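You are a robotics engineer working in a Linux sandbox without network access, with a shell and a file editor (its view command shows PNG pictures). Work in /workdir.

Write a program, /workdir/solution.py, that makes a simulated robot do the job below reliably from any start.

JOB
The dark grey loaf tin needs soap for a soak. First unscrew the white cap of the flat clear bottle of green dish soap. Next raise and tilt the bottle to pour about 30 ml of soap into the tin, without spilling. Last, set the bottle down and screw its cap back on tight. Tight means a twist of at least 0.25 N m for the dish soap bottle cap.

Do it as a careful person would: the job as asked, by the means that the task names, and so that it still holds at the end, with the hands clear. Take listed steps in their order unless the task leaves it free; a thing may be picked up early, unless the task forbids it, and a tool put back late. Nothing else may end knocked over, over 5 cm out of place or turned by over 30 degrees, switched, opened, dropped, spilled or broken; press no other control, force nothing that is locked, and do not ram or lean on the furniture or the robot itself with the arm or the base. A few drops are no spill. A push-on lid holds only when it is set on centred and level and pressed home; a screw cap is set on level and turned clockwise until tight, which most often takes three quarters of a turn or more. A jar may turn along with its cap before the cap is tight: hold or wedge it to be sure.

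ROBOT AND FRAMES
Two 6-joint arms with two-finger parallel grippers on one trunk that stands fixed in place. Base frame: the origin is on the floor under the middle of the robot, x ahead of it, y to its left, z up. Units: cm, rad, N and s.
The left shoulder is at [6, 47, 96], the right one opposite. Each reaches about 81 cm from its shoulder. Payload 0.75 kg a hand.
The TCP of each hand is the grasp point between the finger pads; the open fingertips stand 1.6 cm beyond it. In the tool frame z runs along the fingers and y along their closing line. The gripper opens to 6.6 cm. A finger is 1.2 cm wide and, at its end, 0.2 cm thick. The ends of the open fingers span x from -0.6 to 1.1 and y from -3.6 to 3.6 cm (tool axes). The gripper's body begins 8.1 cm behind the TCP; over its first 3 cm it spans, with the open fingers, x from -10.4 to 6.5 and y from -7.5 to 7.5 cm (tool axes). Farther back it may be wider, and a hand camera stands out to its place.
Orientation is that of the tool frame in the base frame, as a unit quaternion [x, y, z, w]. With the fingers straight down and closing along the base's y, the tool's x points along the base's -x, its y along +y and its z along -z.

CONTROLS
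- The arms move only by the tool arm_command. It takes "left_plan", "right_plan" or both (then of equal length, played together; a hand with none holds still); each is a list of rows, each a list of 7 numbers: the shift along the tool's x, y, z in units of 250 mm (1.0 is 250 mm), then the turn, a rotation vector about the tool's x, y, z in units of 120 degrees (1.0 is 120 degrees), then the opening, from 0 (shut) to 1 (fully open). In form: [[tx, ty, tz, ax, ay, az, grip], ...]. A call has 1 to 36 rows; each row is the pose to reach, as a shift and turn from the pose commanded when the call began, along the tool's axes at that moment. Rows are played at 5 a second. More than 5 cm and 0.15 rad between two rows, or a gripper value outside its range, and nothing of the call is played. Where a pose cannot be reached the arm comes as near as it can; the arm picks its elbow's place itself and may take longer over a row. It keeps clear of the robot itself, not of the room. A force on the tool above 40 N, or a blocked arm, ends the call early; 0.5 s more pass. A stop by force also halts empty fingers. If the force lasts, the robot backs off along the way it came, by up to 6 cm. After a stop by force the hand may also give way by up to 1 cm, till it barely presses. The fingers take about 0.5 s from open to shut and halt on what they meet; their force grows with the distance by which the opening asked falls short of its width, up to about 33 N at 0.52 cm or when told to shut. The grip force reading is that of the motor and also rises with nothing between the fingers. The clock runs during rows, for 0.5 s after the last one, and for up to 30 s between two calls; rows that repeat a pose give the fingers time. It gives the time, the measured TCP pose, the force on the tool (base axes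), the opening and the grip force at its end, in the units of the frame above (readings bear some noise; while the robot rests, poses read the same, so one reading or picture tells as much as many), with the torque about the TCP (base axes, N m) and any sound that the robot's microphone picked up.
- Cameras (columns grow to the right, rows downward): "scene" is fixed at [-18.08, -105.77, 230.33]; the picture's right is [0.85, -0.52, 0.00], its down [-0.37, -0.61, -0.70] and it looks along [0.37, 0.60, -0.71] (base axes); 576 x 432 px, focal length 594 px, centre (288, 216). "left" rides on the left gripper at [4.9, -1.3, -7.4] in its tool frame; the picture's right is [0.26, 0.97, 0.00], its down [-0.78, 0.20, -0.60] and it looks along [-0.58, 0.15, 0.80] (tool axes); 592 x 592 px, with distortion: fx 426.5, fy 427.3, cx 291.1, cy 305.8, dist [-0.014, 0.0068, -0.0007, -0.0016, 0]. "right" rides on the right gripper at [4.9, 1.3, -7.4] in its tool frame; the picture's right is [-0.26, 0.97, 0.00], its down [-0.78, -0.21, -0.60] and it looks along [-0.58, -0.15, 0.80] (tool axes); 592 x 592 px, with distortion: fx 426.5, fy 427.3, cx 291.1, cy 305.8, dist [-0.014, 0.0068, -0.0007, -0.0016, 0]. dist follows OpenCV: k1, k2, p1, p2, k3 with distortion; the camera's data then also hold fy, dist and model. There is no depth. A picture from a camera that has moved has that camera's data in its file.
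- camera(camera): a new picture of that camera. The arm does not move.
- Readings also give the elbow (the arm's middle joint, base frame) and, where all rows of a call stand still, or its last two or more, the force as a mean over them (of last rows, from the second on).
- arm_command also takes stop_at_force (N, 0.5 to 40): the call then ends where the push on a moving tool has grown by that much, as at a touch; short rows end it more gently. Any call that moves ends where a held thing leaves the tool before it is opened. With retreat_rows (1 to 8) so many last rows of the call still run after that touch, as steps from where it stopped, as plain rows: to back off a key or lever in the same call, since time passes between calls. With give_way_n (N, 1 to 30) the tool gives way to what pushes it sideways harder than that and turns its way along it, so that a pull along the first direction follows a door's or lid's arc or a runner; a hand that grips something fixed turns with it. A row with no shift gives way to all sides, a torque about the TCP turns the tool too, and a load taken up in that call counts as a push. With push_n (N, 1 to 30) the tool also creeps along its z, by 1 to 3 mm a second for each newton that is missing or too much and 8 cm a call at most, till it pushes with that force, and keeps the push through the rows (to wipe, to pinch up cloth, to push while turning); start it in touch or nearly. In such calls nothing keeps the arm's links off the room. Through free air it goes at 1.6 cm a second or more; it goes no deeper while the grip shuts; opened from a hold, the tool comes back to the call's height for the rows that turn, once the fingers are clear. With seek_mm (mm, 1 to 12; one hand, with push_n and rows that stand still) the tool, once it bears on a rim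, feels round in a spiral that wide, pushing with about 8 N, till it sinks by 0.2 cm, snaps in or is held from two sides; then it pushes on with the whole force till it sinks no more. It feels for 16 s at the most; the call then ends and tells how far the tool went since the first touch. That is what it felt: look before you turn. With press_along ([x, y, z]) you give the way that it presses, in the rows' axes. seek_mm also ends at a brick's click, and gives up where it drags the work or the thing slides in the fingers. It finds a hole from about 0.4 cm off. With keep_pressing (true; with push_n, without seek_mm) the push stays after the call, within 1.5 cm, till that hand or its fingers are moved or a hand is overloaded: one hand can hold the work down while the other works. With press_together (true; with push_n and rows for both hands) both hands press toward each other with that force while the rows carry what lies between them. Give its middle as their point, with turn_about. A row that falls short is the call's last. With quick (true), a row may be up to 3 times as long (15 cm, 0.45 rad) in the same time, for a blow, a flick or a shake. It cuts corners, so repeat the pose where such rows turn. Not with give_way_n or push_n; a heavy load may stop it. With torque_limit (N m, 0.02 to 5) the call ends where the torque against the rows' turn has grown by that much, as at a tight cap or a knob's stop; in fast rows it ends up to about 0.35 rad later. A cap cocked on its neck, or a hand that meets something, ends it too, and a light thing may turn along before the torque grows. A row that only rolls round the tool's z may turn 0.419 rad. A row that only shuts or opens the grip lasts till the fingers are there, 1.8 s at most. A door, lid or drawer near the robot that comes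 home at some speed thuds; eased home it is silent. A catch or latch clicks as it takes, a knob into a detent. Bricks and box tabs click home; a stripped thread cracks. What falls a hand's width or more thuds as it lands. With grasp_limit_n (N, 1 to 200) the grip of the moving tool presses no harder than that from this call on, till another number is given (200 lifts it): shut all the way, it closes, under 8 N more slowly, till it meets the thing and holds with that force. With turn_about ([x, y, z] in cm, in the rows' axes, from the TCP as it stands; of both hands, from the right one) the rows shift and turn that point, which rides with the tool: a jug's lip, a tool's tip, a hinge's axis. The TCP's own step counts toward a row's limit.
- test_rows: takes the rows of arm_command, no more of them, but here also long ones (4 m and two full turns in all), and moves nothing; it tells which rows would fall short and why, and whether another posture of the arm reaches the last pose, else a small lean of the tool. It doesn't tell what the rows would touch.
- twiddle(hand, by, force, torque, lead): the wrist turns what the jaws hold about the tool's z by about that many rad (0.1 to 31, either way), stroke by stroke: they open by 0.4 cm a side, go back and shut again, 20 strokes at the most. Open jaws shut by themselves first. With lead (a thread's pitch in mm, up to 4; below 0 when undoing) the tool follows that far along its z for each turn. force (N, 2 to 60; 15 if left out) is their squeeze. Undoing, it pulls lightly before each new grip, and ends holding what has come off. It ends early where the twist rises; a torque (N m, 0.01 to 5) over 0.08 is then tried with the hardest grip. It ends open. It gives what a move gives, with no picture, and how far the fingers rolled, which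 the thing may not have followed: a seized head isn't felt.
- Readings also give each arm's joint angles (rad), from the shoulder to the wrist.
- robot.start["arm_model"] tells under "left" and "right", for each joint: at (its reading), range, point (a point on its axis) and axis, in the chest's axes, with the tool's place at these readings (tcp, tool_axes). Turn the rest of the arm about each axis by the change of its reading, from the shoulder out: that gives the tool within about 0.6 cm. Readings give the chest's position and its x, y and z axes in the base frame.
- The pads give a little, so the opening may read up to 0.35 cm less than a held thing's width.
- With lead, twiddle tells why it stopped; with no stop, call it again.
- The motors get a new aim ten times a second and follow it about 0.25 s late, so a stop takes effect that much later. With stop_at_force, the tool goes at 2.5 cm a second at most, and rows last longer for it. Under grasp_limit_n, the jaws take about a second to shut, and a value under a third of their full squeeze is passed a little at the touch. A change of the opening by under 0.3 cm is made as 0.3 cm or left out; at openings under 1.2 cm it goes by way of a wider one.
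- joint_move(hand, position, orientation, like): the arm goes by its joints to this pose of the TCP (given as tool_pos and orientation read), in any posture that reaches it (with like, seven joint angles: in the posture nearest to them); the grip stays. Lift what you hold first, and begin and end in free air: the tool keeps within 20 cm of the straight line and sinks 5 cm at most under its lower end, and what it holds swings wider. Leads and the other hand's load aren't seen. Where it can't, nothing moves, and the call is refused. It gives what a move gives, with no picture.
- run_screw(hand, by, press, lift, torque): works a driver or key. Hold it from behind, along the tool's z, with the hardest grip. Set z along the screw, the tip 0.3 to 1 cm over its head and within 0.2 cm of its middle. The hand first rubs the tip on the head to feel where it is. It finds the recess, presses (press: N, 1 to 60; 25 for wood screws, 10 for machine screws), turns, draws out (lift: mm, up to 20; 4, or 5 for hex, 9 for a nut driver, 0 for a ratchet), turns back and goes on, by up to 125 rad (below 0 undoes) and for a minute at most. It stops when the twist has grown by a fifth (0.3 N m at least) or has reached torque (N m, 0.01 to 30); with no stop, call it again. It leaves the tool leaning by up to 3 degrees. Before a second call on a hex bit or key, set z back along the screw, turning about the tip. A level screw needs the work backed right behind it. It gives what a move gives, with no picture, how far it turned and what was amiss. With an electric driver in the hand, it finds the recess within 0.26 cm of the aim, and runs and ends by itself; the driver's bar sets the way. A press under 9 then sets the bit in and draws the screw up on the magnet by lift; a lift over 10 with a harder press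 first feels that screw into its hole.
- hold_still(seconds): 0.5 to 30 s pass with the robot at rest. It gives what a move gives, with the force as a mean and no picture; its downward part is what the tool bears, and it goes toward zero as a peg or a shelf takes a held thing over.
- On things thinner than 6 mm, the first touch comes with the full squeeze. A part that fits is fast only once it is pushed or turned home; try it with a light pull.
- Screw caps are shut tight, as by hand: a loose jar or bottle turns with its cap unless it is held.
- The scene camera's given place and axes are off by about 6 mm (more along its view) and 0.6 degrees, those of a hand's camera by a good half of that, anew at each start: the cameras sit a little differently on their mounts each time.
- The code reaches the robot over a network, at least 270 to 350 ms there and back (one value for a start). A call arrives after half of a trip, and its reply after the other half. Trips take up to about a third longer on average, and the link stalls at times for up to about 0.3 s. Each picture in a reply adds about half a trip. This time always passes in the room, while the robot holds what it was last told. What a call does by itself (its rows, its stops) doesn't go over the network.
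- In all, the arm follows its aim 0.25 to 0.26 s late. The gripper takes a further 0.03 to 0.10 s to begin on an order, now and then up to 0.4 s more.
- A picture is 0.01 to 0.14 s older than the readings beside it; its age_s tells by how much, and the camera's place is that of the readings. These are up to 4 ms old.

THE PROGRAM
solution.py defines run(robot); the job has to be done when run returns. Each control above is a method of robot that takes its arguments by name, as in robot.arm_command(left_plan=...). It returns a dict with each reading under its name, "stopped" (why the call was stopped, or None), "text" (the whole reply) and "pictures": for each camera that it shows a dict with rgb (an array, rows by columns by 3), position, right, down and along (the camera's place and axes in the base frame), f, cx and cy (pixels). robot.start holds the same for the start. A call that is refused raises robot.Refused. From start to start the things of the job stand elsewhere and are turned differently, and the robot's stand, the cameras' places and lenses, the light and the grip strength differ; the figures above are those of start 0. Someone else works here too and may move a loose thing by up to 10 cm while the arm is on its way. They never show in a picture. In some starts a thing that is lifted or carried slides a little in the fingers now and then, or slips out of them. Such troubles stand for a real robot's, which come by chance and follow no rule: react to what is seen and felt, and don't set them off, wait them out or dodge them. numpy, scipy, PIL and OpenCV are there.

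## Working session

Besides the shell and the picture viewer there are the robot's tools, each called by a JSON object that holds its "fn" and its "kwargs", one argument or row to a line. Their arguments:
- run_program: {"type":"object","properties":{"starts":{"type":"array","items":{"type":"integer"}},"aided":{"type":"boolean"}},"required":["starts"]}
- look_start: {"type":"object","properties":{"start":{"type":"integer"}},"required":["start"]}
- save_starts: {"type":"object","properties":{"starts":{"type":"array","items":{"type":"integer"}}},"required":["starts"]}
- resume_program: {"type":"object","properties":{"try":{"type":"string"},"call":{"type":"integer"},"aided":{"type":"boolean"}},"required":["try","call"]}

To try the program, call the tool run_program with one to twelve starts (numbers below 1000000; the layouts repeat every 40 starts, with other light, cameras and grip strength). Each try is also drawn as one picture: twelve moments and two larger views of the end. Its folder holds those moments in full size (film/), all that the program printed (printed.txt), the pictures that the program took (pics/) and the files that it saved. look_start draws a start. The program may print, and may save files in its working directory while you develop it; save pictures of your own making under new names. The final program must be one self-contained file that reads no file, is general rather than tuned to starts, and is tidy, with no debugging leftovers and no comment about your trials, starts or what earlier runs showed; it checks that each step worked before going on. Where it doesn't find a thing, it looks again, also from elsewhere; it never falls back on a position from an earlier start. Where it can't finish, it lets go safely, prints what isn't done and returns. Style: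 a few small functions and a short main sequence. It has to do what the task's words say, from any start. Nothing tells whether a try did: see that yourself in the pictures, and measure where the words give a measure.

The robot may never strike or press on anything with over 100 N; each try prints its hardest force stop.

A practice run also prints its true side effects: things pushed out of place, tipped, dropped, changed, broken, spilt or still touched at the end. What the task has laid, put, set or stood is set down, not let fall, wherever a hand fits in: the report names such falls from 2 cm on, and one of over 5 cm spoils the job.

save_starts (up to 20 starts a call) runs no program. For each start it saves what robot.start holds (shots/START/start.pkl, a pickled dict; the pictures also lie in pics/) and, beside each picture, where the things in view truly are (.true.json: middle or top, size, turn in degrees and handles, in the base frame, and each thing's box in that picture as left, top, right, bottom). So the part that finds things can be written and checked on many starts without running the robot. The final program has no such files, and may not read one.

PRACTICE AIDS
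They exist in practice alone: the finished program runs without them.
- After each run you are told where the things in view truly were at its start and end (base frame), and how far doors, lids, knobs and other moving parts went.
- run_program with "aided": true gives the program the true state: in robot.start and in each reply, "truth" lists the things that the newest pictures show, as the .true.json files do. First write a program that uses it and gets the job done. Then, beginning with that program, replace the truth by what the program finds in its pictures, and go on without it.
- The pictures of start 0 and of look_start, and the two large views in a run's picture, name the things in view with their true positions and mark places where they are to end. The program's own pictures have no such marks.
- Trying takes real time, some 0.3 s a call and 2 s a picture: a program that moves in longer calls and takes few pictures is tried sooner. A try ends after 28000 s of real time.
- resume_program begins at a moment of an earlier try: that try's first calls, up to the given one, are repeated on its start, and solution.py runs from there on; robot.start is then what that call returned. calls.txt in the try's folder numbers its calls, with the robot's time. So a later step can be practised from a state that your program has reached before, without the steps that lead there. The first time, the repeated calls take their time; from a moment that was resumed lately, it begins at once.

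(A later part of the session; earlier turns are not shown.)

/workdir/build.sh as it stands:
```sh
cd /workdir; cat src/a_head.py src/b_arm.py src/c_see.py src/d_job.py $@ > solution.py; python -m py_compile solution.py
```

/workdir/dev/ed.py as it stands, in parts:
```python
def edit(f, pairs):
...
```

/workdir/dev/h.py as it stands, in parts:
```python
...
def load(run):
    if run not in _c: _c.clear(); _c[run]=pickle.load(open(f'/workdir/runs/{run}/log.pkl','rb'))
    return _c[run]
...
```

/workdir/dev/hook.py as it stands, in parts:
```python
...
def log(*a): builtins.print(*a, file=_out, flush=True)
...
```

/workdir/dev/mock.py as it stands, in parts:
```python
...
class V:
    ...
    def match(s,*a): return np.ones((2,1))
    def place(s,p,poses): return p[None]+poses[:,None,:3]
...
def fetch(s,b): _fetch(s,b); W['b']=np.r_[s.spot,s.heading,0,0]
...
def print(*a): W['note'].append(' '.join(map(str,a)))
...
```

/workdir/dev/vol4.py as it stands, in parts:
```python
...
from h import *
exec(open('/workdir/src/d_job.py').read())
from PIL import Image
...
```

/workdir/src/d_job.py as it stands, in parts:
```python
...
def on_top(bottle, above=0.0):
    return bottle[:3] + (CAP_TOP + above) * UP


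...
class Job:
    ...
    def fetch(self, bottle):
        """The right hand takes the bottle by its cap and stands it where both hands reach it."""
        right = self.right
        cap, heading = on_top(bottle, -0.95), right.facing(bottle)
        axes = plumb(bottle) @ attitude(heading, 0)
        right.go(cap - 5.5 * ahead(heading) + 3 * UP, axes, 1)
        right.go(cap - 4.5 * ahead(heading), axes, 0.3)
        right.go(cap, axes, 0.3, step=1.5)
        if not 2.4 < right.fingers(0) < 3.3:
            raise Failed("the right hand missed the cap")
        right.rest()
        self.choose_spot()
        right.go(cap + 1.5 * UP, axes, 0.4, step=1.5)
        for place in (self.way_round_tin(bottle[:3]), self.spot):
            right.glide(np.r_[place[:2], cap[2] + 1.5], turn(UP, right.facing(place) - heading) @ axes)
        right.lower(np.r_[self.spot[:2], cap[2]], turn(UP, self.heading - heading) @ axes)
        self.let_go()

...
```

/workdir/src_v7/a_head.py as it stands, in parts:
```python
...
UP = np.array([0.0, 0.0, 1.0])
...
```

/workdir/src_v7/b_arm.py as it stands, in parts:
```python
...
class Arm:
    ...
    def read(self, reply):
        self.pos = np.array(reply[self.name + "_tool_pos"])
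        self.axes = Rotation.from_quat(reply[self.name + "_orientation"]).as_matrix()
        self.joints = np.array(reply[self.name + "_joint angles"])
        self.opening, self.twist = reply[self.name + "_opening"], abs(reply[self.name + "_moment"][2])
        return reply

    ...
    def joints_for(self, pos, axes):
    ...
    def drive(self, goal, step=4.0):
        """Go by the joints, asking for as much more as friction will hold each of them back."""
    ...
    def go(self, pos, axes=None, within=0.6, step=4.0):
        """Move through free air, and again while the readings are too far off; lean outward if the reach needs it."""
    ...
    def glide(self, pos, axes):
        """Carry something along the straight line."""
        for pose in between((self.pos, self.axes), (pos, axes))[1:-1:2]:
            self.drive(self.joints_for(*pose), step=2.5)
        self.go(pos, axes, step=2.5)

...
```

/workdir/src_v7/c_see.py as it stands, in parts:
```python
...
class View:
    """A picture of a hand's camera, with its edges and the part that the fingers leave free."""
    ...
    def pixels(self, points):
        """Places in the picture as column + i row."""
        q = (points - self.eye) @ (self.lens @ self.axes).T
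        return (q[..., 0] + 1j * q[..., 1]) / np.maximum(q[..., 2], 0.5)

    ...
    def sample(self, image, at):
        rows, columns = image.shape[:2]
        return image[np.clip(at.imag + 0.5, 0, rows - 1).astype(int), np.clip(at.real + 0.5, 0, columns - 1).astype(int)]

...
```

```bash
cd /workdir && cat > dev/fetchz.py <<'E'
import sys,glob,re
for f in sorted(sum([glob.glob(f'runs/{a}/out.txt') for a in sys.argv[1:]],[])):
    rows=[]
    for l in open(f):
        m=re.match(r'(\d+) (\d+)s r (\w+)<(?:glide<)?fetch<\S+ \[(.*?)\] o([\d.]+) .*B\[(.*?)\] y(\S+) t(\S+) C\[(.*?)\]',l)
        if m and float(m[5])<4:
            z=float(m[4].split()[2]); bz=float(m[6].split(',')[2])
            rows.append((m[3],float(m[5]),z,bz-100.7,m[8]))
    if rows:
        print(f.split('/')[1][:13].ljust(13),'z0 %.1f'%rows[0][2],' '.join(f'{r[3]:.1f}' for r in rows[2:]))
E
python dev/fetchz.py "045_*" "054_*" | cut -c1-220; python - <<'E'
import pickle,numpy as np
from PIL import Image
L=pickle.load(open('/workdir/runs/054_start116/log.pkl','rb'))
print(len(L))
E
```

```text
045_start101  z0 111.2 0.7 1.8 1.5 1.4 1.4 0.8 0.6 0.9 1.4 0.0 0.0
045_start102  z0 110.2 0.9 1.4 1.8 2.1 1.5 1.4 0.8 1.1 1.5 0.6 0.0 0.0
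045_start103  z0 111.8 0.7 1.6 1.5 1.7 1.8 1.3 1.0 1.0 0.6 0.7 0.7 1.4 0.0 0.0
045_start104  z0 110.2 0.9 1.5 1.7 2.0 1.8 1.2 2.0 2.0 1.6 0.0 0.0
045_start105  z0 111.4 0.5 1.7 1.8 1.4 1.5 1.7 1.5 0.4 0.0 0.0
045_start106  z0 110.3 0.8 1.4 1.2 1.1 1.3 1.5 0.0 0.0
045_start107  z0 110.7 0.5 1.5 1.5 0.9 1.0 0.7 0.9 1.2 0.0 0.0
045_start108  z0 111.0 0.5 1.5 1.1 1.7 0.7 1.3 1.0 0.9 0.0 0.0
045_start109  z0 110.5 0.3 1.8 0.0 0.0 0.0 0.8 1.8 2.0 2.0 1.6 1.5 1.2 1.1 1.1 1.6 0.0 0.0
045_start111  z0 110.8 0.3 1.2 1.2 1.3 1.2 1.1 1.2 1.0 1.0 0.9 0.9 0.0 0.0
045_start112  z0 111.8 0.5 1.4 1.4 1.1 0.7 1.3 1.5 1.5 0.0 0.0
045_start113  z0 110.5 0.6 0.0 0.0 0.0 0.0 0.0 0.0 0.0 0.0
054_start101  z0 111.2 0.8 1.6 1.7 1.9 1.8 1.1 0.7 1.2 0.0 0.0
054_start111  z0 110.8 0.5 1.3 1.5 1.7 1.7 0.7 1.2 0.9 1.6 1.5 1.2 1.2 0.0 0.0
054_start114  z0 111.0 0.4 1.6 1.7 1.7 1.1 0.9 1.2 0.0 0.0
054_start115  z0 110.7 0.3 1.8 1.5 1.2 1.2 1.3 1.2 1.4 0.1 0.0
054_start116  z0 111.1 0.6 2.0 0.2 0.1 0.1 0.0
054_start118  z0 111.3 0.7 1.3 1.5 1.8 1.7 1.4 1.4 0.0 0.0
054_start119  z0 111.4 0.6 1.4 1.9 2.4 1.5 1.4 1.1 1.1 0.9 0.7 0.9 1.0 1.7 0.2 0.0
054_start83   z0 110.6 0.3 1.6 1.7 1.8 1.7 0.8 0.7 1.8 1.0 0.6 0.7 1.0 0.0 0.0
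054_start89   z0 111.6 0.7 1.4 1.8 0.7 1.6 1.6 1.4 0.3 0.0 0.0
054_start93   z0 110.1 0.6 1.7 1.8 1.8 1.8 1.0 1.1 1.1 0.1 0.0
054_start96   z0 111.3 0.1 1.4 1.7 2.1 2.1 1.9 1.8 1.5 1.2 1.4 1.3
054_start97   z0 111.4 0.4 1.2 1.3 1.2 0.6 0.8 0.8 0.0 0.0
10
```

```bash
cd /workdir && ls dev; grep -h "NOTE choose_spot" runs/054_*/out.txt | head -20; sed -n 1,60p dev/sum.py
```

```text
aim.py
base.py
capslide.py
e1.py
e10.py
e11.py
e12.py
e13.py
e14.py
e15.py
e2.py
e20.py
e21.py
e3.py
e4.py
e5.py
e6.py
e7.py
e8.py
e9.py
ed.py
fetchop.py
fetchz.py
fits.py
floor.py
fm.py
h.py
hook.py
hooked.py
jumps.py
land.py
level.py
level2.py
mock.py
mont.py
orbit.py
orbit2.py
ov.py
rect.py
redo.py
seat.py
seat2.py
show.sh
side.py
side0.py
slide.py
slide2.py
slide3.py
slide4.py
sum.py
t.py
t1.py
t10.py
t2.py
t3.py
t4.py
t5.py
t6.py
t7.py
t8.py
t9.py
tail.sh
top.py
v1.py
v2.py
v3.py
v4.py
v5.py
vol.py
vol2.py
vol3.py
vol4.py
waist.py
waist2.py
   NOTE choose_spot spot=[30. 19. 90.] 
   NOTE choose_spot spot=[27.75 21.   90.  ] 
   NOTE choose_spot spot=[32.75 19.   90.  ] 
   NOTE choose_spot spot=[32.75 19.5  90.  ] 
   NOTE choose_spot spot=[31.5 19.5 90. ] 
   NOTE choose_spot spot=[31. 19. 90.] 
   NOTE choose_spot spot=[32.  19.5 90. ] 
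   NOTE choose_spot spot=[35.25 20.   90.  ] 
   NOTE choose_spot spot=[30. 19. 90.] 
   NOTE choose_spot spot=[30.25 19.   90.  ] 
   NOTE choose_spot spot=[41.  21.5 90. ] 
   NOTE choose_spot spot=[38.75 21.   90.  ] 
import sys,re,glob
for d in sorted(glob.glob(f'/workdir/runs/{sys.argv[1]}_start*'),key=lambda d:int(d.split('start')[-1])):
    L=[re.sub(r'\s+',' ',l).replace('[ ','[').replace(' ]',']').strip() for l in open(d+'/out.txt')]; o=[]
    fits={}; soap=[]
    for i,l in enumerate(L):
        if l.startswith('FIT'):
            w=l.split(); fits.setdefault(w[1],[]).append(float(w[2]))
            if 'MISS' in l and float(w[2])>.47: o.append(f'MISS({w[1]} {w[2]} {L[i-1].split()[1]})')
        elif l.startswith('SEARCH'): o.append(l[7:]+'@'+L[i-2].split()[1])
        elif l.startswith('SAYS') and 'About' not in l: o.append('"'+l[5:110]+'"')
        elif l.startswith('SOAP'): soap.append(l)
        elif l.startswith('NOTE pour') or ('broken off' in l):
            wet=[s for s in soap if 'off' in s]; f=next((s for s in wet if float(s.split()[1])>2),'')
            o.append(f"dry{len(soap)-len(wet)} "+','.join(str(round(float(s.split()[1]))) for s in wet)+' '+re.sub(r'(\.\d)\d',r'\1',' '.join(f.split()[2:]))); soap=[]
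        elif l.startswith('NOTE drag') or 'tighten False' in l: o.append(l[5:])
        elif ('stopped' in l and 'torque' not in l) or 'out of reach' in l: o.append('STOP '+' '.join(l.split()[:4])+' '+l[l.index('stopped') if 'stopped' in l else l.index('out of'):][14:90])
        elif 'Traceback' in l: o.append('EXC')
    calls=[l for l in L if re.match(r'\d+ \d+s',l)]
    n=lambda p:sum(p in l for l in calls)
    tq=[re.search(r'Mz(\S+)',l).group(1) for l in calls if 'roll<tighten' in l and 'torque' in l]
    end=re.search(r'B\[.*?t\d+ C\[.*?t\d+',calls[-1]) if calls else None
    print(d.split('/')[-1][9:],calls[-1].split()[1] if calls else '',' '.join(f'{k[0]}{min(v):.2f}'.replace('0.','.') for k,v in fits.items()),f"stir{n('stir')} str{n('fingers<tighten')//2+1} Mz{','.join(tq).replace('-0','')}",re.sub(r'C\[[^,]*,[^,]*,','C[',end.group(0).replace(', ',',')) if end else '','|','; '.join(o))
```

```bash
cd /workdir && cat > dev/edge.py <<'E'
import sys,glob,pickle,re,numpy as np
sys.path.insert(0,'/workdir')
src=''.join(open(f'/workdir/src/{n}.py').read() for n in ('a_head','b_arm','c_see','d_job')); exec(src)
class A: pass
for d in sorted(sum([glob.glob(f'/workdir/runs/{a}') for a in sys.argv[1:]],[])):
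    try: L=pickle.load(open(d+'/log.pkl','rb'))
    except Exception: continue
    e=[p for p in L if 'choose_spot' in p['tag']]
    if not e: continue
    p=e[-1]; a=A(); r=p['last']; a.pos=np.array(r['left_tool_pos']); a.axes=Rotation.from_quat(r['left_orientation']).as_matrix(); a.opening=r['left_opening']
    view=View(p['pic'],a); tin=p['fits'][-1][1]
    x, y = np.mgrid[45:18:-0.25, 0:28:0.125]
    at = view.pixels(view.place(np.dstack([x, y, 0 * x]).reshape(-1, 3), tin[None] * [0, 0, 1, 0, 1, 1]))
    grey = np.log(view.sample(view.rgb, at.reshape(x.shape)).mean(axis=2) + 10)
    grain = np.median(np.abs(ndimage.gaussian_filter1d(grey, 1.5) - ndimage.gaussian_filter1d(grey, 4)), axis=1)
    edge=x[np.argmax(np.cumsum(grain - 0.45 * np.percentile(grain, 80))), 0]
    T={t['name']:t for t in p['r']['truth']}
    txt=open(d+'/out.txt').read()
    spot=re.findall(r'spot=\[(.*?)\]',txt)[-1].split()
    b=re.findall(r'lower<fetch.*?B\[(.*?)\]',txt)
    terr=tin[0]-T['loaf tin']['centre'][0] if T else 0
    print(d.split('/')[-1].ljust(13),'edge',edge,'tinerr %.1f'%terr,'spot',spot[:2],'stood',b[-1] if b else '', 'margin %.1f'%(float(b[-1].split(',')[0])-5*round((edge-terr)/5)) if b else '')
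E
python dev/edge.py "042_*" "045_*" "054_*"
```

```text
042_start100  edge 24.0 tinerr -0.2 spot ['31.', '19.'] stood 31.4, 19.1, 100.7 margin 6.4
042_start80   edge 29.75 tinerr 0.6 spot ['35.25', '20.'] stood 35.4, 21.1, 100.7 margin 5.4
042_start81   edge 23.75 tinerr 0.2 spot ['30.75', '19.'] stood 31.7, 19.7, 100.9 margin 6.7
042_start82   edge 23.5 tinerr -0.4 spot ['30.5', '19.'] stood 31.6, 19.4, 100.7 margin 6.6
042_start84   edge 26.5 tinerr 1.9 spot ['33.', '19.5'] stood 32.0, 20.8, 100.7 margin 7.0
042_start85   edge 25.75 tinerr 1.2 spot ['31.75', '18.'] stood 30.3, 20.0, 100.7 margin 5.3
042_start88   edge 22.75 tinerr -0.9 spot ['29.75', '19.'] stood 30.4, 19.9, 100.7 margin 5.4
042_start90   edge 25.5 tinerr 1.0 spot ['32.', '19.5'] stood 31.9, 20.7, 100.7 margin 6.9
042_start93   edge 23.5 tinerr -0.4 spot ['30.5', '19.'] stood 30.0, 19.7, 100.7 margin 5.0
042_start94   edge 24.5 tinerr 0.6 spot ['31.5', '19.5'] stood 33.9, 18.6, 100.7 margin 8.9
042_start98   edge 24.0 tinerr -0.1 spot ['30.', '20.5'] stood 31.0, 20.2, 100.7 margin 6.0
042_start99   edge 30.75 tinerr 0.9 spot ['36.25', '20.5'] stood 37.2, 20.4, 100.7 margin 7.2
045_start101  edge 23.5 tinerr -0.6 spot ['30.5', '19.'] stood 30.4, 19.7, 100.7 margin 5.4
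045_start102  edge 26.75 tinerr 1.8 spot ['33.25', '19.5'] stood 32.2, 21.1, 100.7 margin 7.2
045_start103  edge 23.25 tinerr -0.7 spot ['30.25', '19.'] stood 30.7, 19.9, 100.7 margin 5.7
045_start104  edge 26.25 tinerr 2.1 spot ['31.75', '16.5'] stood 30.3, 17.4, 100.7 margin 5.3
045_start105  edge 24.0 tinerr 0.0 spot ['31.', '19.'] stood 32.6, 19.4, 100.7 margin 7.6
045_start106  edge 26.0 tinerr 1.2 spot ['32.5', '19.5'] stood 31.0, 20.3, 100.7 margin 6.0
045_start107  edge 25.75 tinerr 1.2 spot ['32.25', '19.5'] stood 32.2, 19.7, 100.7 margin 7.2
045_start108  edge 25.25 tinerr 0.9 spot ['31.75', '19.'] stood 31.5, 19.5, 100.7 margin 6.5
045_start109  edge 25.25 tinerr 0.9 spot ['31.75', '19.5'] stood 34.5, 18.5, 100.7 margin 9.5
045_start111  edge 21.5 tinerr -2.0 spot ['28.', '21.'] stood 26.4, 22.5, 100.7 margin 1.4
045_start112  edge 25.0 tinerr 1.0 spot ['32.', '19.5'] stood 33.9, 19.5, 100.7 margin 8.9
045_start113  edge 25.0 tinerr 0.9 spot ['32.', '19.5'] stood 33.1, 19.8, 100.7 margin 8.1
054_start101  edge 23.0 tinerr -0.3 spot ['30.', '19.'] stood 30.1, 19.7, 100.7 margin 5.1
054_start111  edge 21.25 tinerr -2.1 spot ['27.75', '21.'] stood 26.1, 22.6, 100.7 margin 1.1
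054_start114  edge 26.75 tinerr 1.8 spot ['32.75', '19.'] stood 33.4, 19.4, 100.7 margin 8.4
054_start115  edge 26.25 tinerr 1.5 spot ['32.75', '19.5'] stood 31.1, 20.8, 100.7 margin 6.1
054_start116  edge 24.5 tinerr 0.3 spot ['31.5', '19.5'] stood  
054_start118  edge 24.0 tinerr 0.1 spot ['31.', '19.'] stood 33.2, 19.1, 100.7 margin 8.2
054_start119  edge 25.0 tinerr 0.9 spot ['32.', '19.5'] stood 34.4, 18.9, 100.7 margin 9.4
054_start83   edge 29.25 tinerr -0.0 spot ['35.25', '20.'] stood 35.2, 20.6, 100.7 margin 5.2
054_start89   edge 23.0 tinerr -0.1 spot ['30.', '19.'] stood 29.9, 19.6, 100.7 margin 4.9
054_start93   edge 23.25 tinerr -0.6 spot ['30.25', '19.'] stood 29.8, 19.5, 100.7 margin 4.8
054_start96   edge 37.0 tinerr 2.5 spot ['41.', '21.5'] stood 42.7, 20.8, 102.0 margin 7.7
054_start97   edge 33.75 tinerr -0.2 spot ['38.75', '21.'] stood 37.5, 22.8, 100.7 margin 2.5
```

```bash
cd /workdir && tail -32 runs/054_start111/out.txt | cut -c1-250; cat > dev/endtilt.py <<'E'
import sys,glob,re
for f in sorted(sum([glob.glob(f'runs/{a}/out.txt') for a in sys.argv[1:]],[])):
    t=[re.search(r' t(\d+) C',l)[1] for l in open(f) if re.search('tighten<|let_go<close',l) and re.search(r' t(\d+) C',l)]
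    print(f.split('/')[1][:13].ljust(13),' '.join(t))
E
python dev/endtilt.py "042_*" "045_*" "054_*"
```

```text
202 455s l roll<tighten<close_bottle [ 25.9   23.36 112.35] o2.88 q[ 0.84 -0.18  1.55  0.05  1.72 -0.1 ] F[ 2. -3.  6.] Mz0.04 B[26.7, 23.9, 100.7] y-106 t1 C[26.5, 24.0, 111.0] y48 t1  
203 459s l roll<tighten<close_bottle [ 26.1   23.5  112.15] o2.88 q[ 0.83 -0.17  1.56  0.05  1.72 -2.75] F[ 1. -1.  2.] Mz-0.2 B[27.1, 23.8, 100.7] y-107 t1 C[27.0, 23.9, 110.8] y-104 t1 stopped in row 18 (left hand): the torque grew by the amount as
   LAG l 0.78 0.0 0.3 -0.1 1.9 -0.4 0.4 0.0 0.5
204 460s l rest<tighten<close_bottle [ 26.09  23.49 112.16] o2.88 q[ 0.83 -0.17  1.56  0.05  1.72 -2.75] F[ 2. -2. -5.] Mz-0.29 B[27.1, 23.8, 100.7] y-107 t1 C[27.0, 23.8, 110.8] y-104 t1  
205 462s l fingers<tighten<close_bottle [ 26.07  23.48 112.2 ] o5.28 q[ 0.83 -0.17  1.56  0.04  1.72 -2.74] F[ 3. -4. -2.] Mz0.06 B[27.1, 23.6, 100.8] y-106 t4 C[27.2, 24.4, 110.9] y-104 t4  
206 464s l roll<tighten<close_bottle [ 26.12  23.48 112.23] o5.28 q[ 0.83 -0.18  1.56  0.05  1.72 -0.01] F[ 7. -8.  7.] Mz0.02 B[27.1, 23.6, 100.8] y-106 t4 C[27.2, 24.4, 110.9] y-104 t4  
207 466s l fingers<tighten<close_bottle [ 26.17  23.56 112.21] o2.88 q[ 0.83 -0.18  1.56  0.04  1.72 -0.01] F[ 5. -6.  3.] Mz0.0 B[27.0, 23.8, 100.8] y-106 t2 C[26.8, 24.0, 110.9] y-104 t2  
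208 468s l roll<tighten<close_bottle [ 26.2   23.56 112.2 ] o2.88 q[ 0.83 -0.18  1.56  0.05  1.71 -0.09] F[ 1. -1.  2.] Mz-0.51 B[27.0, 23.9, 100.8] y-108 t1 C[26.9, 24.0, 110.9] y-106 t1 stopped in row 3 (left hand): the torque grew by the amount as
   LAG l 0.78 0.0 0.3 -0.1 1.9 -0.4 0.4 0.0 0.5
209 469s l rest<tighten<close_bottle [ 26.19  23.55 112.21] o2.88 q[ 0.83 -0.18  1.56  0.05  1.71 -0.09] F[ 5. -4.  0.] Mz-0.54 B[27.0, 23.8, 100.8] y-107 t1 C[26.9, 24.0, 110.9] y-105 t1  
210 470s l fingers<tighten<close_bottle [ 26.09  23.46 112.25] o5.26 q[ 0.83 -0.18  1.56  0.05  1.71 -0.06] F[ 2. -5.  1.] Mz-0.09 B[27.3, 23.5, 101.0] y-107 t6 C[27.7, 24.6, 111.0] y-106 t6  
211 471s l roll<tighten<close_bottle [ 26.2   23.48 112.24] o5.28 q[ 0.83 -0.18  1.56  0.04  1.71 -0.  ] F[  9. -11.  10.] Mz-0.05 B[27.1, 23.5, 101.0] y-107 t6 C[27.5, 24.6, 111.0] y-106 t6  
212 473s l fingers<tighten<close_bottle [ 26.36  23.66 112.27] o2.93 q[ 0.83 -0.18  1.57  0.04  1.71 -0.  ] F[ 6. -6.  3.] Mz0.03 B[26.9, 23.8, 100.8] y-107 t2 C[27.0, 24.2, 110.9] y-105 t2  
213 474s l roll<tighten<close_bottle [ 26.32  23.61 112.27] o2.88 q[ 0.83 -0.18  1.57  0.05  1.7  -0.09] F[ 3. -2.  3.] Mz-0.55 B[27.0, 23.8, 100.8] y-108 t1 C[27.0, 24.0, 110.9] y-104 t1 stopped in row 3 (left hand): the torque grew by the amount as
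   LAG l 0.77 0.0 0.3 -0.1 1.9 -0.4 0.4 0.0 0.5
214 475s l rest<tighten<close_bottle [ 26.32  23.61 112.27] o2.88 q[ 0.83 -0.18  1.57  0.05  1.7  -0.08] F[ 5. -5.  1.] Mz-0.5 B[27.0, 23.8, 100.8] y-107 t1 C[27.0, 24.0, 110.9] y-104 t1  
   NOTE tighten True
   LAG l 0.77 0.0 0.3 -0.1 1.9 -0.4 0.4 0.0 0.5
215 476s l rest<withdraw<let_go<close_bottle [ 26.28  23.57 112.26] o2.88 q[ 0.83 -0.18  1.57  0.04  1.7  -0.07] F[ 5. -4.  1.] Mz-0.54 B[27.0, 23.8, 100.8] y-107 t1 C[27.0, 24.0, 110.9] y-104 t1  
216 478s l fingers<withdraw<let_go<close_bottle [ 26.04  23.36 112.29] o6.55 q[ 0.83 -0.18  1.57  0.06  1.7  -0.04] F[ 2. -7. -1.] Mz-0.06 B[27.4, 23.3, 101.2] y-107 t10 C[28.1, 24.9, 111.2] y-104 t10  
217 479s l go<withdraw<let_go<close_bottle [ 26.07  23.76 116.15] o6.6 q[ 0.82 -0.17  1.42  0.06  1.83 -0.  ] F[ -8.   7. -13.] Mz0.04 B[27.0, 23.4, 101.2] y-107 t10 C[27.6, 25.0, 111.2] y-104 t10  
218 483s l go<park<let_go<close_bottle [ 25.49  47.04 120.49] o6.6 q[-0.01 -0.43  1.49  0.01  2.06  0.03] F[11. -2. 10.] Mz-0.02 B[26.9, 23.4, 101.1] y-107 t10 C[27.6, 25.1, 111.1] y-104 t10  
   LAG r 0.88 -0.2 0.4 0.1 3.0 0.2 0.7 0.4 0.7
219 484s r rest<withdraw<let_go<close_bottle [ 29.16  22.36 102.86] o3.77 q[ 1.25  0.77  1.17  0.01 -0.38  0.03] F[ 5. 11. -2.] Mz0.07 B[27.0, 23.4, 101.1] y-107 t10 C[27.5, 25.1, 111.1] y-104 t10  
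220 485s r fingers<withdraw<let_go<close_bottle [ 29.19  22.34 102.96] o6.55 q[ 1.25  0.77  1.17  0.01 -0.38  0.03] F[ 3.  9. -4.] Mz0.03 B[26.3, 21.0, 100.8] y-107 t3 C[26.3, 20.5, 110.9] y-104 t3  
221 487s r go<withdraw<let_go<close_bottle [ 27.14  15.7  104.49] o6.55 q[ 1.25  0.53  1.57  0.03 -0.57  0.01] F[ 8. 19. -5.] Mz0.02 B[26.3, 21.7, 100.7] y-107 t0 C[26.3, 21.7, 110.8] y-104 t0  
   LAG r 0.77 -0.2 0.4 0.1 2.0 -0.4 0.7 0.4 0.8
222 488s r rest<withdraw<let_go<close_bottle [ 27.38  15.58 104.5 ] o6.55 q[ 1.25  0.53  1.57  0.03 -0.57  0.  ] F[ 0.  1. -3.] Mz0.04 B[26.3, 21.6, 100.7] y-107 t0 C[26.3, 21.6, 110.8] y-104 t0  
223 490s r fingers<withdraw<let_go<close_bottle [ 27.41  15.57 104.55] o6.55 q[ 1.25  0.53  1.57  0.03 -0.57  0.  ] F[ 0.  1. -3.] Mz0.05 B[26.3, 21.6, 100.7] y-107 t0 C[26.3, 21.6, 110.8] y-104 t0  
224 492s r go<withdraw<let_go<close_bottle [ 24.98   7.84 104.61] o6.55 q[ 1.25  0.31  1.95  0.05 -0.74 -0.02] F[ 7. 16. -5.] Mz0.03 B[26.3, 21.6, 100.7] y-107 t0 C[26.3, 21.6, 110.8] y-104 t0  
225 493s l go<park<return_tin [ 26.16  47.37 119.99] o6.6 q[-0.02 -0.41  1.49  0.    2.05  0.03] F[ -9.  -0. -11.] Mz-0.02 B[26.3, 21.6, 100.7] y-107 t0 C[26.3, 21.6, 110.8] y-104 t0  
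SAYS About 29 ml of 30 ml are in the tin; the cap is tight.
042_start100  0 0 0 0 0 0 1 1 1 1 1 1 1 1 1 1 1 1 0 0 0 0 0
042_start80   2 2 2 2 2 2 2 2 2 2 2 2 2 2 2 2 2 2 1 0 0 0 0
042_start81   0 0 0 0 0 0 0 0 0 0 0 0 0 0 0 0 0 0
042_start82   3 3 3 3 3 3 3 3 3 3 3 3 2 1 0 0 0 0
042_start84   2 1 1 1 1 1 2 2 2 2 2 2 2 0 0 0 0 0
042_start85   2 2 2 2 2 3 3 3 3 3 3 3 3 3 3 3 3 3 3 3 3 3 1 0 0 0 0
042_start88   1 1 1 1 1 1 2 2 2 2 2 2 2 2 2 2 2 2 2 0 0 0 0
042_start90   0 0 0 0 0 0 1 1 1 1 1 1 1 0 0 0 0 0
042_start93   
042_start94   2 1 1 1 1 1 1 1 1 1 1 1 1 1 0 0 0 0
042_start98   1 1 1 1 1 1 2 2 2 2 2 2 2 1 0 0 0 0
042_start99   1 1 1 1 1 1 2 1 1 1 1 1 2 1 0 0 0 0
045_start101  2 1 1 1 1 1 1 1 1 1 1 1 1 1 0 0 0 0
045_start102  1 1 1 1 1 1 1 1 1 1 1 1 1 0 0 0 0 0
045_start103  0 0 0 0 0 0 0 0 0 0 0 0 0 0 0 0 0 0
045_start104  2 1 1 1 1 1 1 1 1 1 1 1 1 1 1 1 1 1 0 0 0 0 0
045_start105  1 1 1 1 1 1 1 1 1 1 1 1 1 0 0 0 0 0
045_start106  1 0 0 0 0 1 1 1 1 1 1 1 1 0 0 0 0 0
045_start107  0 0 0 0 0 0 0 0 6 7 1 1 1 1 8 6 6 6 2 0 0 0 0
045_start108  0 0 0 0 0 0 0 0 0 0 0 1 1 1 1 1 1 1 0 0 0 0 0
045_start109  2 2 2 6 6 4 4 4 4 4 4 4 4 1 0 0 0 0
045_start111  2 2 2 2 2 2 2 2 2 2 2 3 3 9 9 90 90 90 90 90 90 90 90 90 90 90 90 90 90 90 90 90 90 90 90 90 90 90 90 90 90
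045_start112  1 2 2 2 2 1 1 1 1 1 1 1 1 0 0 0 0 0 0
045_start113  2 1 1 1 1 1 1 1 1 7 7 7 7 1 0 0 0 0
054_start101  1 0 0 0 0 0 0 0 0 0 0 0 0 0 0 0 0 0 0
054_start111  1 1 1 4 4 2 1 1 6 6 2 1 1 1 10 10 10 10 3 0 0 0 0
054_start114  1 1 1 1 1 1 1 1 1 1 1 1 1 0 0 0 0 0
054_start115  3 2 2 2 2 2 2 2 2 2 2 2 2 1 0 0 0 0
054_start116  
054_start118  1 1 1 1 1 1 1 1 1 1 1 1 0 0 0 0 0 0
054_start119  2 2 2 2 2 2 2 2 2 2 2 2 2 1 0 0 0 0
054_start83   1 2 2 2 2 2 2 2 2 2 2 1 2 0 0 0 0 0
054_start89   1 1 1 1 1 1 1 1 1 1 1 0 0 0 0 0 0 0
054_start93   1 1 1 1 1 1 1 1 1 1 1 1 1 0 0 0 0 0
054_start96   3 2 2 2 2 2 2 2 2 2 2 2 2 0 0 0 0 0 0
054_start97   1 1 1 1 1 1 1 1 2 2 1 1 1 1 1 0 0 0 0 0 0 0 0
```

```bash
cd /workdir && sed -n '/lower<set_down/,$p' runs/054_start111/out.txt | head -62 | cut -c1-235
```

```text
173 395s r lower<set_down<close_bottle [ 28.13  21.21 104.56] o3.7 q[ 1.26  0.7   1.25  0.01 -0.38  0.03] F[2. 4. 4.] Mz0.05 B[26.2, 23.3, 103.2] y-106 t7 C[43.2, 34.7, 122.3] y112 t24  
174 396s r lower<set_down<close_bottle [ 28.14  21.29 103.45] o3.7 q[ 1.26  0.71  1.25  0.02 -0.39  0.03] F[-2. -6.  4.] Mz-0.06 B[26.2, 23.2, 102.1] y-106 t6 C[43.2, 34.8, 122.3] y112 t24  
175 398s r lower<set_down<close_bottle [ 28.02  21.44 102.46] o3.7 q[ 1.26  0.72  1.25 -0.01 -0.38  0.05] F[ -5. -12.   2.] Mz-0.04 B[26.0, 23.3, 101.1] y-105 t3 C[43.2, 34.8, 122.3] y112 t24  
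176 399s r lower<set_down<close_bottle [ 28.1   21.44 102.17] o3.7 q[ 1.26  0.73  1.25  0.02 -0.39  0.03] F[ 0. -1.  8.] Mz0.05 B[26.1, 23.3, 100.8] y-106 t3 C[43.1, 34.8, 122.4] y112 t24  
   LAG r 0.86 -0.1 0.4 0.1 3.0 0.2 1.0 -0.1 0.8
177 400s r rest<regrip<set_down<close_bottle [ 28.2   21.41 102.17] o3.7 q[ 1.26  0.73  1.25  0.03 -0.39  0.02] F[-1. -1. -1.] Mz0.05 B[26.2, 23.2, 100.8] y-106 t3 C[43.1, 34.8, 122.4] y112 t24  
178 402s r fingers<regrip<set_down<close_bottle [ 28.22  21.41 102.16] o6.6 q[ 1.26  0.73  1.25  0.02 -0.39  0.03] F[ -4. -10.  -3.] Mz-0.01 B[26.3, 23.8, 100.7] y-106 t0 C[43.1, 34.8, 122.4] y112 t24  
179 403s r go<regrip<set_down<close_bottle [ 28.13  21.48 102.58] o6.6 q[ 1.26  0.73  1.25  0.   -0.42  0.04] F[-2. -6.  5.] Mz-0.04 B[26.3, 23.8, 100.7] y-106 t0 C[43.1, 34.8, 122.4] y112 t24  
180 404s r fingers<grip_waist<regrip<set_down<close_bottle [ 28.12  21.49 102.59] o3.77 q[ 1.26  0.73  1.25  0.   -0.42  0.04] F[-2. -4.  5.] Mz0.0 B[26.3, 23.8, 100.7] y-106 t0 C[43.1, 34.8, 122.4] y112 t24  
   LAG r 0.86 -0.1 0.4 0.1 3.0 0.2 1.0 -0.1 0.7
181 405s r rest<grip_waist<regrip<set_down<close_bottle [ 28.22  21.48 102.61] o3.77 q[ 1.26  0.73  1.25  0.01 -0.42  0.03] F[ -6. -19.   1.] Mz0.04 B[26.4, 23.8, 100.7] y-106 t0 C[43.1, 34.8, 122.4] y112 t24  
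182 412s l go<over_neck<seat_cap<close_bottle [ 24.09  23.93 118.48] o2.88 q[ 0.87 -0.16  1.32  0.06  1.95  2.77] F[ 10. -10.  11.] Mz-0.05 B[26.4, 23.9, 100.7] y-106 t0 C[24.9, 24.1, 117.1] y-150 t0  
183 PIC35 left over_neck<seat_cap<close_bottle
   FIT CAP 0.75 [24.31 23.37 97.11  0.   -3.68 -0.18] err[-0.59 -0.73  0.81] yaw-30
   FIT OPEN 0.47 [26.02 22.64 90.67 80.   -0.65  2.98] err[-0.38 -1.26  0.67] yaw6
184 415s l go<over_neck<seat_cap<close_bottle [ 24.65  24.26 115.41] o2.88 q[ 0.84 -0.19  1.47  0.06  1.84  2.75] F[  8. -11.  11.] Mz0.03 B[26.5, 23.9, 100.7] y-106 t0 C[25.4, 24.4, 114.1] y-150 t1  
185 PIC36 left over_neck<seat_cap<close_bottle
   FIT CAP 0.72 [24.83 23.66 94.08  0.   -3.4  -0.46] err[-0.57 -0.74  0.78] yaw-30
   FIT OPEN 0.50 [25.6  22.92 90.62 78.82 -1.08  1.4 ] err[-0.9  -0.98  0.62] yaw5
   NOTE over_neck seat=[ 25.23  22.61 111.75] (array([ 25.5 ,  23.58, 111.9 ]), np.float64(0.2122336669551544))
   LAG r 0.87 -0.1 0.4 0.1 3.0 0.2 1.0 -0.1 0.7
186 417s r rest<regrip<seat_cap<close_bottle [ 28.36  21.53 102.62] o3.77 q[ 1.25  0.73  1.24  0.   -0.42  0.04] F[ 0.  0. -5.] Mz0.04 B[26.5, 23.9, 100.7] y-106 t0 C[25.4, 24.5, 114.0] y-150 t1  
187 418s r fingers<regrip<seat_cap<close_bottle [ 28.5   21.46 102.61] o6.55 q[ 1.25  0.73  1.24  0.   -0.42  0.04] F[ 0.  4. -2.] Mz-0.04 B[26.7, 23.8, 100.7] y-106 t0 C[25.4, 24.5, 114.0] y-150 t1  
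188 420s r go<regrip<seat_cap<close_bottle [ 28.71  22.32 102.69] o6.55 q[ 1.25  0.76  1.18  0.01 -0.38  0.03] F[ -6. -21.   1.] Mz0.04 B[26.7, 23.8, 100.7] y-106 t0 C[25.4, 24.5, 114.0] y-150 t1  
189 422s r fingers<grip_waist<regrip<seat_cap<close_bottle [ 28.58  22.4  102.74] o3.77 q[ 1.25  0.76  1.18 -0.01 -0.38  0.05] F[ -5. -14.   3.] Mz-0.05 B[26.5, 23.9, 100.7] y-106 t1 C[25.4, 24.5, 114.0] y-150 t1  
   LAG r 0.88 -0.2 0.4 0.1 3.0 0.2 0.7 0.4 0.7
190 423s r rest<grip_waist<regrip<seat_cap<close_bottle [ 28.7   22.38 102.7 ] o3.77 q[ 1.25  0.77  1.18  0.   -0.38  0.04] F[ -7. -23.   1.] Mz0.06 B[26.7, 23.9, 100.7] y-106 t0 C[25.4, 24.5, 114.0] y-150 t1  
191 424s l go<over_neck<seat_cap<close_bottle [ 24.49  23.94 118.23] o2.88 q[ 0.86 -0.15  1.32  0.06  1.94  2.77] F[ -7.  10. -14.] Mz-0.01 B[26.7, 23.9, 100.7] y-106 t0 C[25.2, 24.1, 116.9] y-149 t0  
192 PIC37 left over_neck<seat_cap<close_bottle
   FIT CAP 0.75 [24.64 23.35 96.94  0.   -4.27  0.87] err[-0.56 -0.75  0.74] yaw-31
   FIT OPEN 0.51 [25.86 22.86 90.73 79.55 -1.15  1.59] err[-0.84 -1.04  0.73] yaw6
193 427s l go<over_neck<seat_cap<close_bottle [ 24.23  24.83 115.38] o2.88 q[ 0.84 -0.21  1.48  0.06  1.85  2.75] F[  8. -10.  12.] Mz0.03 B[26.7, 23.9, 100.7] y-106 t0 C[25.0, 25.0, 114.0] y-150 t0  
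194 PIC38 left over_neck<seat_cap<close_bottle
   FIT CAP 0.78 [24.46 24.27 94.02  0.   -4.46  2.3 ] err[-0.54 -0.73  0.82] yaw-30
   FIT OPEN 0.47 [26.2  22.64 90.65 78.79  0.27  2.94] err[-0.5  -1.26  0.65] yaw5
   NOTE over_neck seat=[ 25.23  22.61 111.75] (array([ 25.96,  23.34, 111.83]), np.float64(0.17931588367454482))
195 429s l go<seat_cap<close_bottle [ 25.99  23.27 115.32] o2.88 q[ 0.83 -0.14  1.41  0.06  1.84  2.75] F[-10.   8. -10.] Mz0.0 B[26.7, 23.9, 100.7] y-106 t0 C[26.7, 23.4, 114.0] y-149 t0  
196 431s l go<seat_cap<close_bottle [ 26.02  23.38 114.21] o2.88 q[ 0.83 -0.15  1.46  0.07  1.81  2.74] F[  8. -12.  10.] Mz0.0 B[26.7, 23.9, 100.7] y-106 t0 C[26.8, 23.5, 112.9] y-149 t0  
197 432s l go<seat_cap<close_bottle [ 25.92  23.36 114.38] o2.88 q[ 0.83 -0.15  1.46  0.07  1.81  2.74] F[ -0.   1. -10.] Mz0.06 B[26.7, 23.9, 100.7] y-106 t0 C[26.7, 23.5, 113.0] y-150 t0  
198 435s l bear_down<feel_for_thread<seat_cap<close_bottle [ 25.87  23.2  113.8 ] o2.88 q[ 0.83 -0.15  1.48  0.07  1.78  2.74] F[10. -9. 10.] Mz-0.02 B[26.7, 23.9, 100.7] y-106 t1 C[26.6, 23.4, 112.5] y-150 t0  
199 442s l bear_down<stir<feel_for_thread<seat_cap<close_bottle [ 25.75  23.5  113.59] o2.88 q[ 0.83 -0.17  1.51  0.06  1.76  2.73] F[ 8. -6. 17.] Mz-0.01 B[26.8, 23.9, 100.7] y-106 t0 C[26.5, 23.7, 112.3] y-150 t1  
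200 449s l bear_down<stir<feel_for_thread<seat_cap<close_bottle [ 26.09  23.56 112.73] o2.88 q[ 0.83 -0.18  1.55  0.04  1.72  2.74] F[ 7. -0.  8.] Mz-0.05 B[26.9, 23.9, 100.7] y-106 t1 C[26.9, 23.7, 111.4] y-150 t2  
201 450s l anchor<feel_for_thread<seat_cap<close_bottle [ 26.09  23.55 112.65] o2.88 q[ 0.83 -0.18  1.55  0.04  1.72  2.74] F[-1.  2.  2.] Mz0.01 B[26.9, 23.9, 100.7] y-106 t1 C[26.9, 23.7, 111.3] y-150 t2  
202 455s l roll<tighten<close_bottle [ 25.9   23.36 112.35] o2.88 q[ 0.84 -0.18  1.55  0.05  1.72 -0.1 ] F[ 2. -3.  6.] Mz0.04 B[26.7, 23.9, 100.7] y-106 t1 C[26.5, 24.0, 111.0] y48 t1  
203 459s l roll<tighten<close_bottle [ 26.1   23.5  112.15] o2.88 q[ 0.83 -0.17  1.56  0.05  1.72 -2.75] F[ 1. -1.  2.] Mz-0.2 B[27.1, 23.8, 100.7] y-107 t1 C[27.0, 23.9, 110.8] y-104 t1 stopped in row 18 (left hand): the torque grew b
   LAG l 0.78 0.0 0.3 -0.1 1.9 -0.4 0.4 0.0 0.5
204 460s l rest<tighten<close_bottle [ 26.09  23.49 112.16] o2.88 q[ 0.83 -0.17  1.56  0.05  1.72 -2.75] F[ 2. -2. -5.] Mz-0.29 B[27.1, 23.8, 100.7] y-107 t1 C[27.0, 23.8, 110.8] y-104 t1  
205 462s l fingers<tighten<close_bottle [ 26.07  23.48 112.2 ] o5.28 q[ 0.83 -0.17  1.56  0.04  1.72 -2.74] F[ 3. -4. -2.] Mz0.06 B[27.1, 23.6, 100.8] y-106 t4 C[27.2, 24.4, 110.9] y-104 t4  
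206 464s l roll<tighten<close_bottle [ 26.12  23.48 112.23] o5.28 q[ 0.83 -0.18  1.56  0.05  1.72 -0.01] F[ 7. -8.  7.] Mz0.02 B[27.1, 23.6, 100.8] y-106 t4 C[27.2, 24.4, 110.9] y-104 t4  
207 466s l fingers<tighten<close_bottle [ 26.17  23.56 112.21] o2.88 q[ 0.83 -0.18  1.56  0.04  1.72 -0.01] F[ 5. -6.  3.] Mz0.0 B[27.0, 23.8, 100.8] y-106 t2 C[26.8, 24.0, 110.9] y-104 t2  
208 468s l roll<tighten<close_bottle [ 26.2   23.56 112.2 ] o2.88 q[ 0.83 -0.18  1.56  0.05  1.71 -0.09] F[ 1. -1.  2.] Mz-0.51 B[27.0, 23.9, 100.8] y-108 t1 C[26.9, 24.0, 110.9] y-106 t1 stopped in row 3 (left hand): the torque grew b
   LAG l 0.78 0.0 0.3 -0.1 1.9 -0.4 0.4 0.0 0.5
209 469s l rest<tighten<close_bottle [ 26.19  23.55 112.21] o2.88 q[ 0.83 -0.18  1.56  0.05  1.71 -0.09] F[ 5. -4.  0.] Mz-0.54 B[27.0, 23.8, 100.8] y-107 t1 C[26.9, 24.0, 110.9] y-105 t1  
210 470s l fingers<tighten<close_bottle [ 26.09  23.46 112.25] o5.26 q[ 0.83 -0.18  1.56  0.05  1.71 -0.06] F[ 2. -5.  1.] Mz-0.09 B[27.3, 23.5, 101.0] y-107 t6 C[27.7, 24.6, 111.0] y-106 t6  
211 471s l roll<tighten<close_bottle [ 26.2   23.48 112.24] o5.28 q[ 0.83 -0.18  1.56  0.04  1.71 -0.  ] F[  9. -11.  10.] Mz-0.05 B[27.1, 23.5, 101.0] y-107 t6 C[27.5, 24.6, 111.0] y-106 t6  
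212 473s l fingers<tighten<close_bottle [ 26.36  23.66 112.27] o2.93 q[ 0.83 -0.18  1.57  0.04  1.71 -0.  ] F[ 6. -6.  3.] Mz0.03 B[26.9, 23.8, 100.8] y-107 t2 C[27.0, 24.2, 110.9] y-105 t2  
213 474s l roll<tighten<close_bottle [ 26.32  23.61 112.27] o2.88 q[ 0.83 -0.18  1.57  0.05  1.7  -0.09] F[ 3. -2.  3.] Mz-0.55 B[27.0, 23.8, 100.8] y-108 t1 C[27.0, 24.0, 110.9] y-104 t1 stopped in row 3 (left hand): the torque grew b
   LAG l 0.77 0.0 0.3 -0.1 1.9 -0.4 0.4 0.0 0.5
214 475s l rest<tighten<close_bottle [ 26.32  23.61 112.27] o2.88 q[ 0.83 -0.18  1.57  0.05  1.7  -0.08] F[ 5. -5.  1.] Mz-0.5 B[27.0, 23.8, 100.8] y-107 t1 C[27.0, 24.0, 110.9] y-104 t1  
   NOTE tighten True
   LAG l 0.77 0.0 0.3 -0.1 1.9 -0.4 0.4 0.0 0.5
215 476s l rest<withdraw<let_go<close_bottle [ 26.28  23.57 112.26] o2.88 q[ 0.83 -0.18  1.57  0.04  1.7  -0.07] F[ 5. -4.  1.] Mz-0.54 B[27.0, 23.8, 100.8] y-107 t1 C[27.0, 24.0, 110.9] y-104 t1  
```

```bash
cd /workdir && cp -r src src_v8 && cat dev/ed.py && python - <<'E'
import sys; sys.path.insert(0,'dev')
from ed import edit
edit('src/b_arm.py',[("            self.drive(self.joints_for(*pose), step=2.5)\n        self.go(pos, axes, step=2.5)","            self.go(*pose, within=2, step=2.5)\n        self.go(pos, axes, step=2.5)")])
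edit('src/d_job.py',[("on_top(bottle, -0.95), right.facing","on_top(bottle, -1.2), right.facing"),
("right.go(cap + 1.5 * UP, axes, 0.4, step=1.5)","right.go(cap + 1.1 * UP, axes, 0.4, step=1.5)"),
("cap[2] + 1.5], turn","cap[2] + 1.1], turn"),
("np.mgrid[45:18:-0.25, 0:28:0.125]","np.mgrid[45:23.5:-0.25, 0:28:0.125]")])
E
python dev/edge.py "042_*" "045_*" "054_*" >/dev/null; sed -i 's/45:18:-0.25/45:23.5:-0.25/' dev/edge.py; python dev/edge.py "042_*" "045_*" "054_*" | awk '{printf "%s ", $3}'
```

```text
def edit(f, pairs):
    f='/workdir/'+f; s=open(f).read()
    for a,b in pairs:
        if isinstance(a,tuple):
            i=s.index(a[0]); j=s.index(a[1],i); s=s[:i]+b+s[j:]
        else:
            assert s.count(a)==1,(f,a,s.count(a)); s=s.replace(a,b)
    open(f,'w').write(s)
24.0 30.0 23.75 23.75 26.5 25.75 23.75 25.5 23.75 24.5 24.0 30.75 23.75 26.75 23.75 27.0 24.0 26.0 25.75 25.25 25.25 23.75 25.0 25.0 23.75 23.75 26.75 26.25 24.5 24.0 25.0 29.25 23.75 23.75 37.0 33.75 
```

```bash
cd /workdir && sh build.sh dev/hook.py
```

```text
(no output)
```

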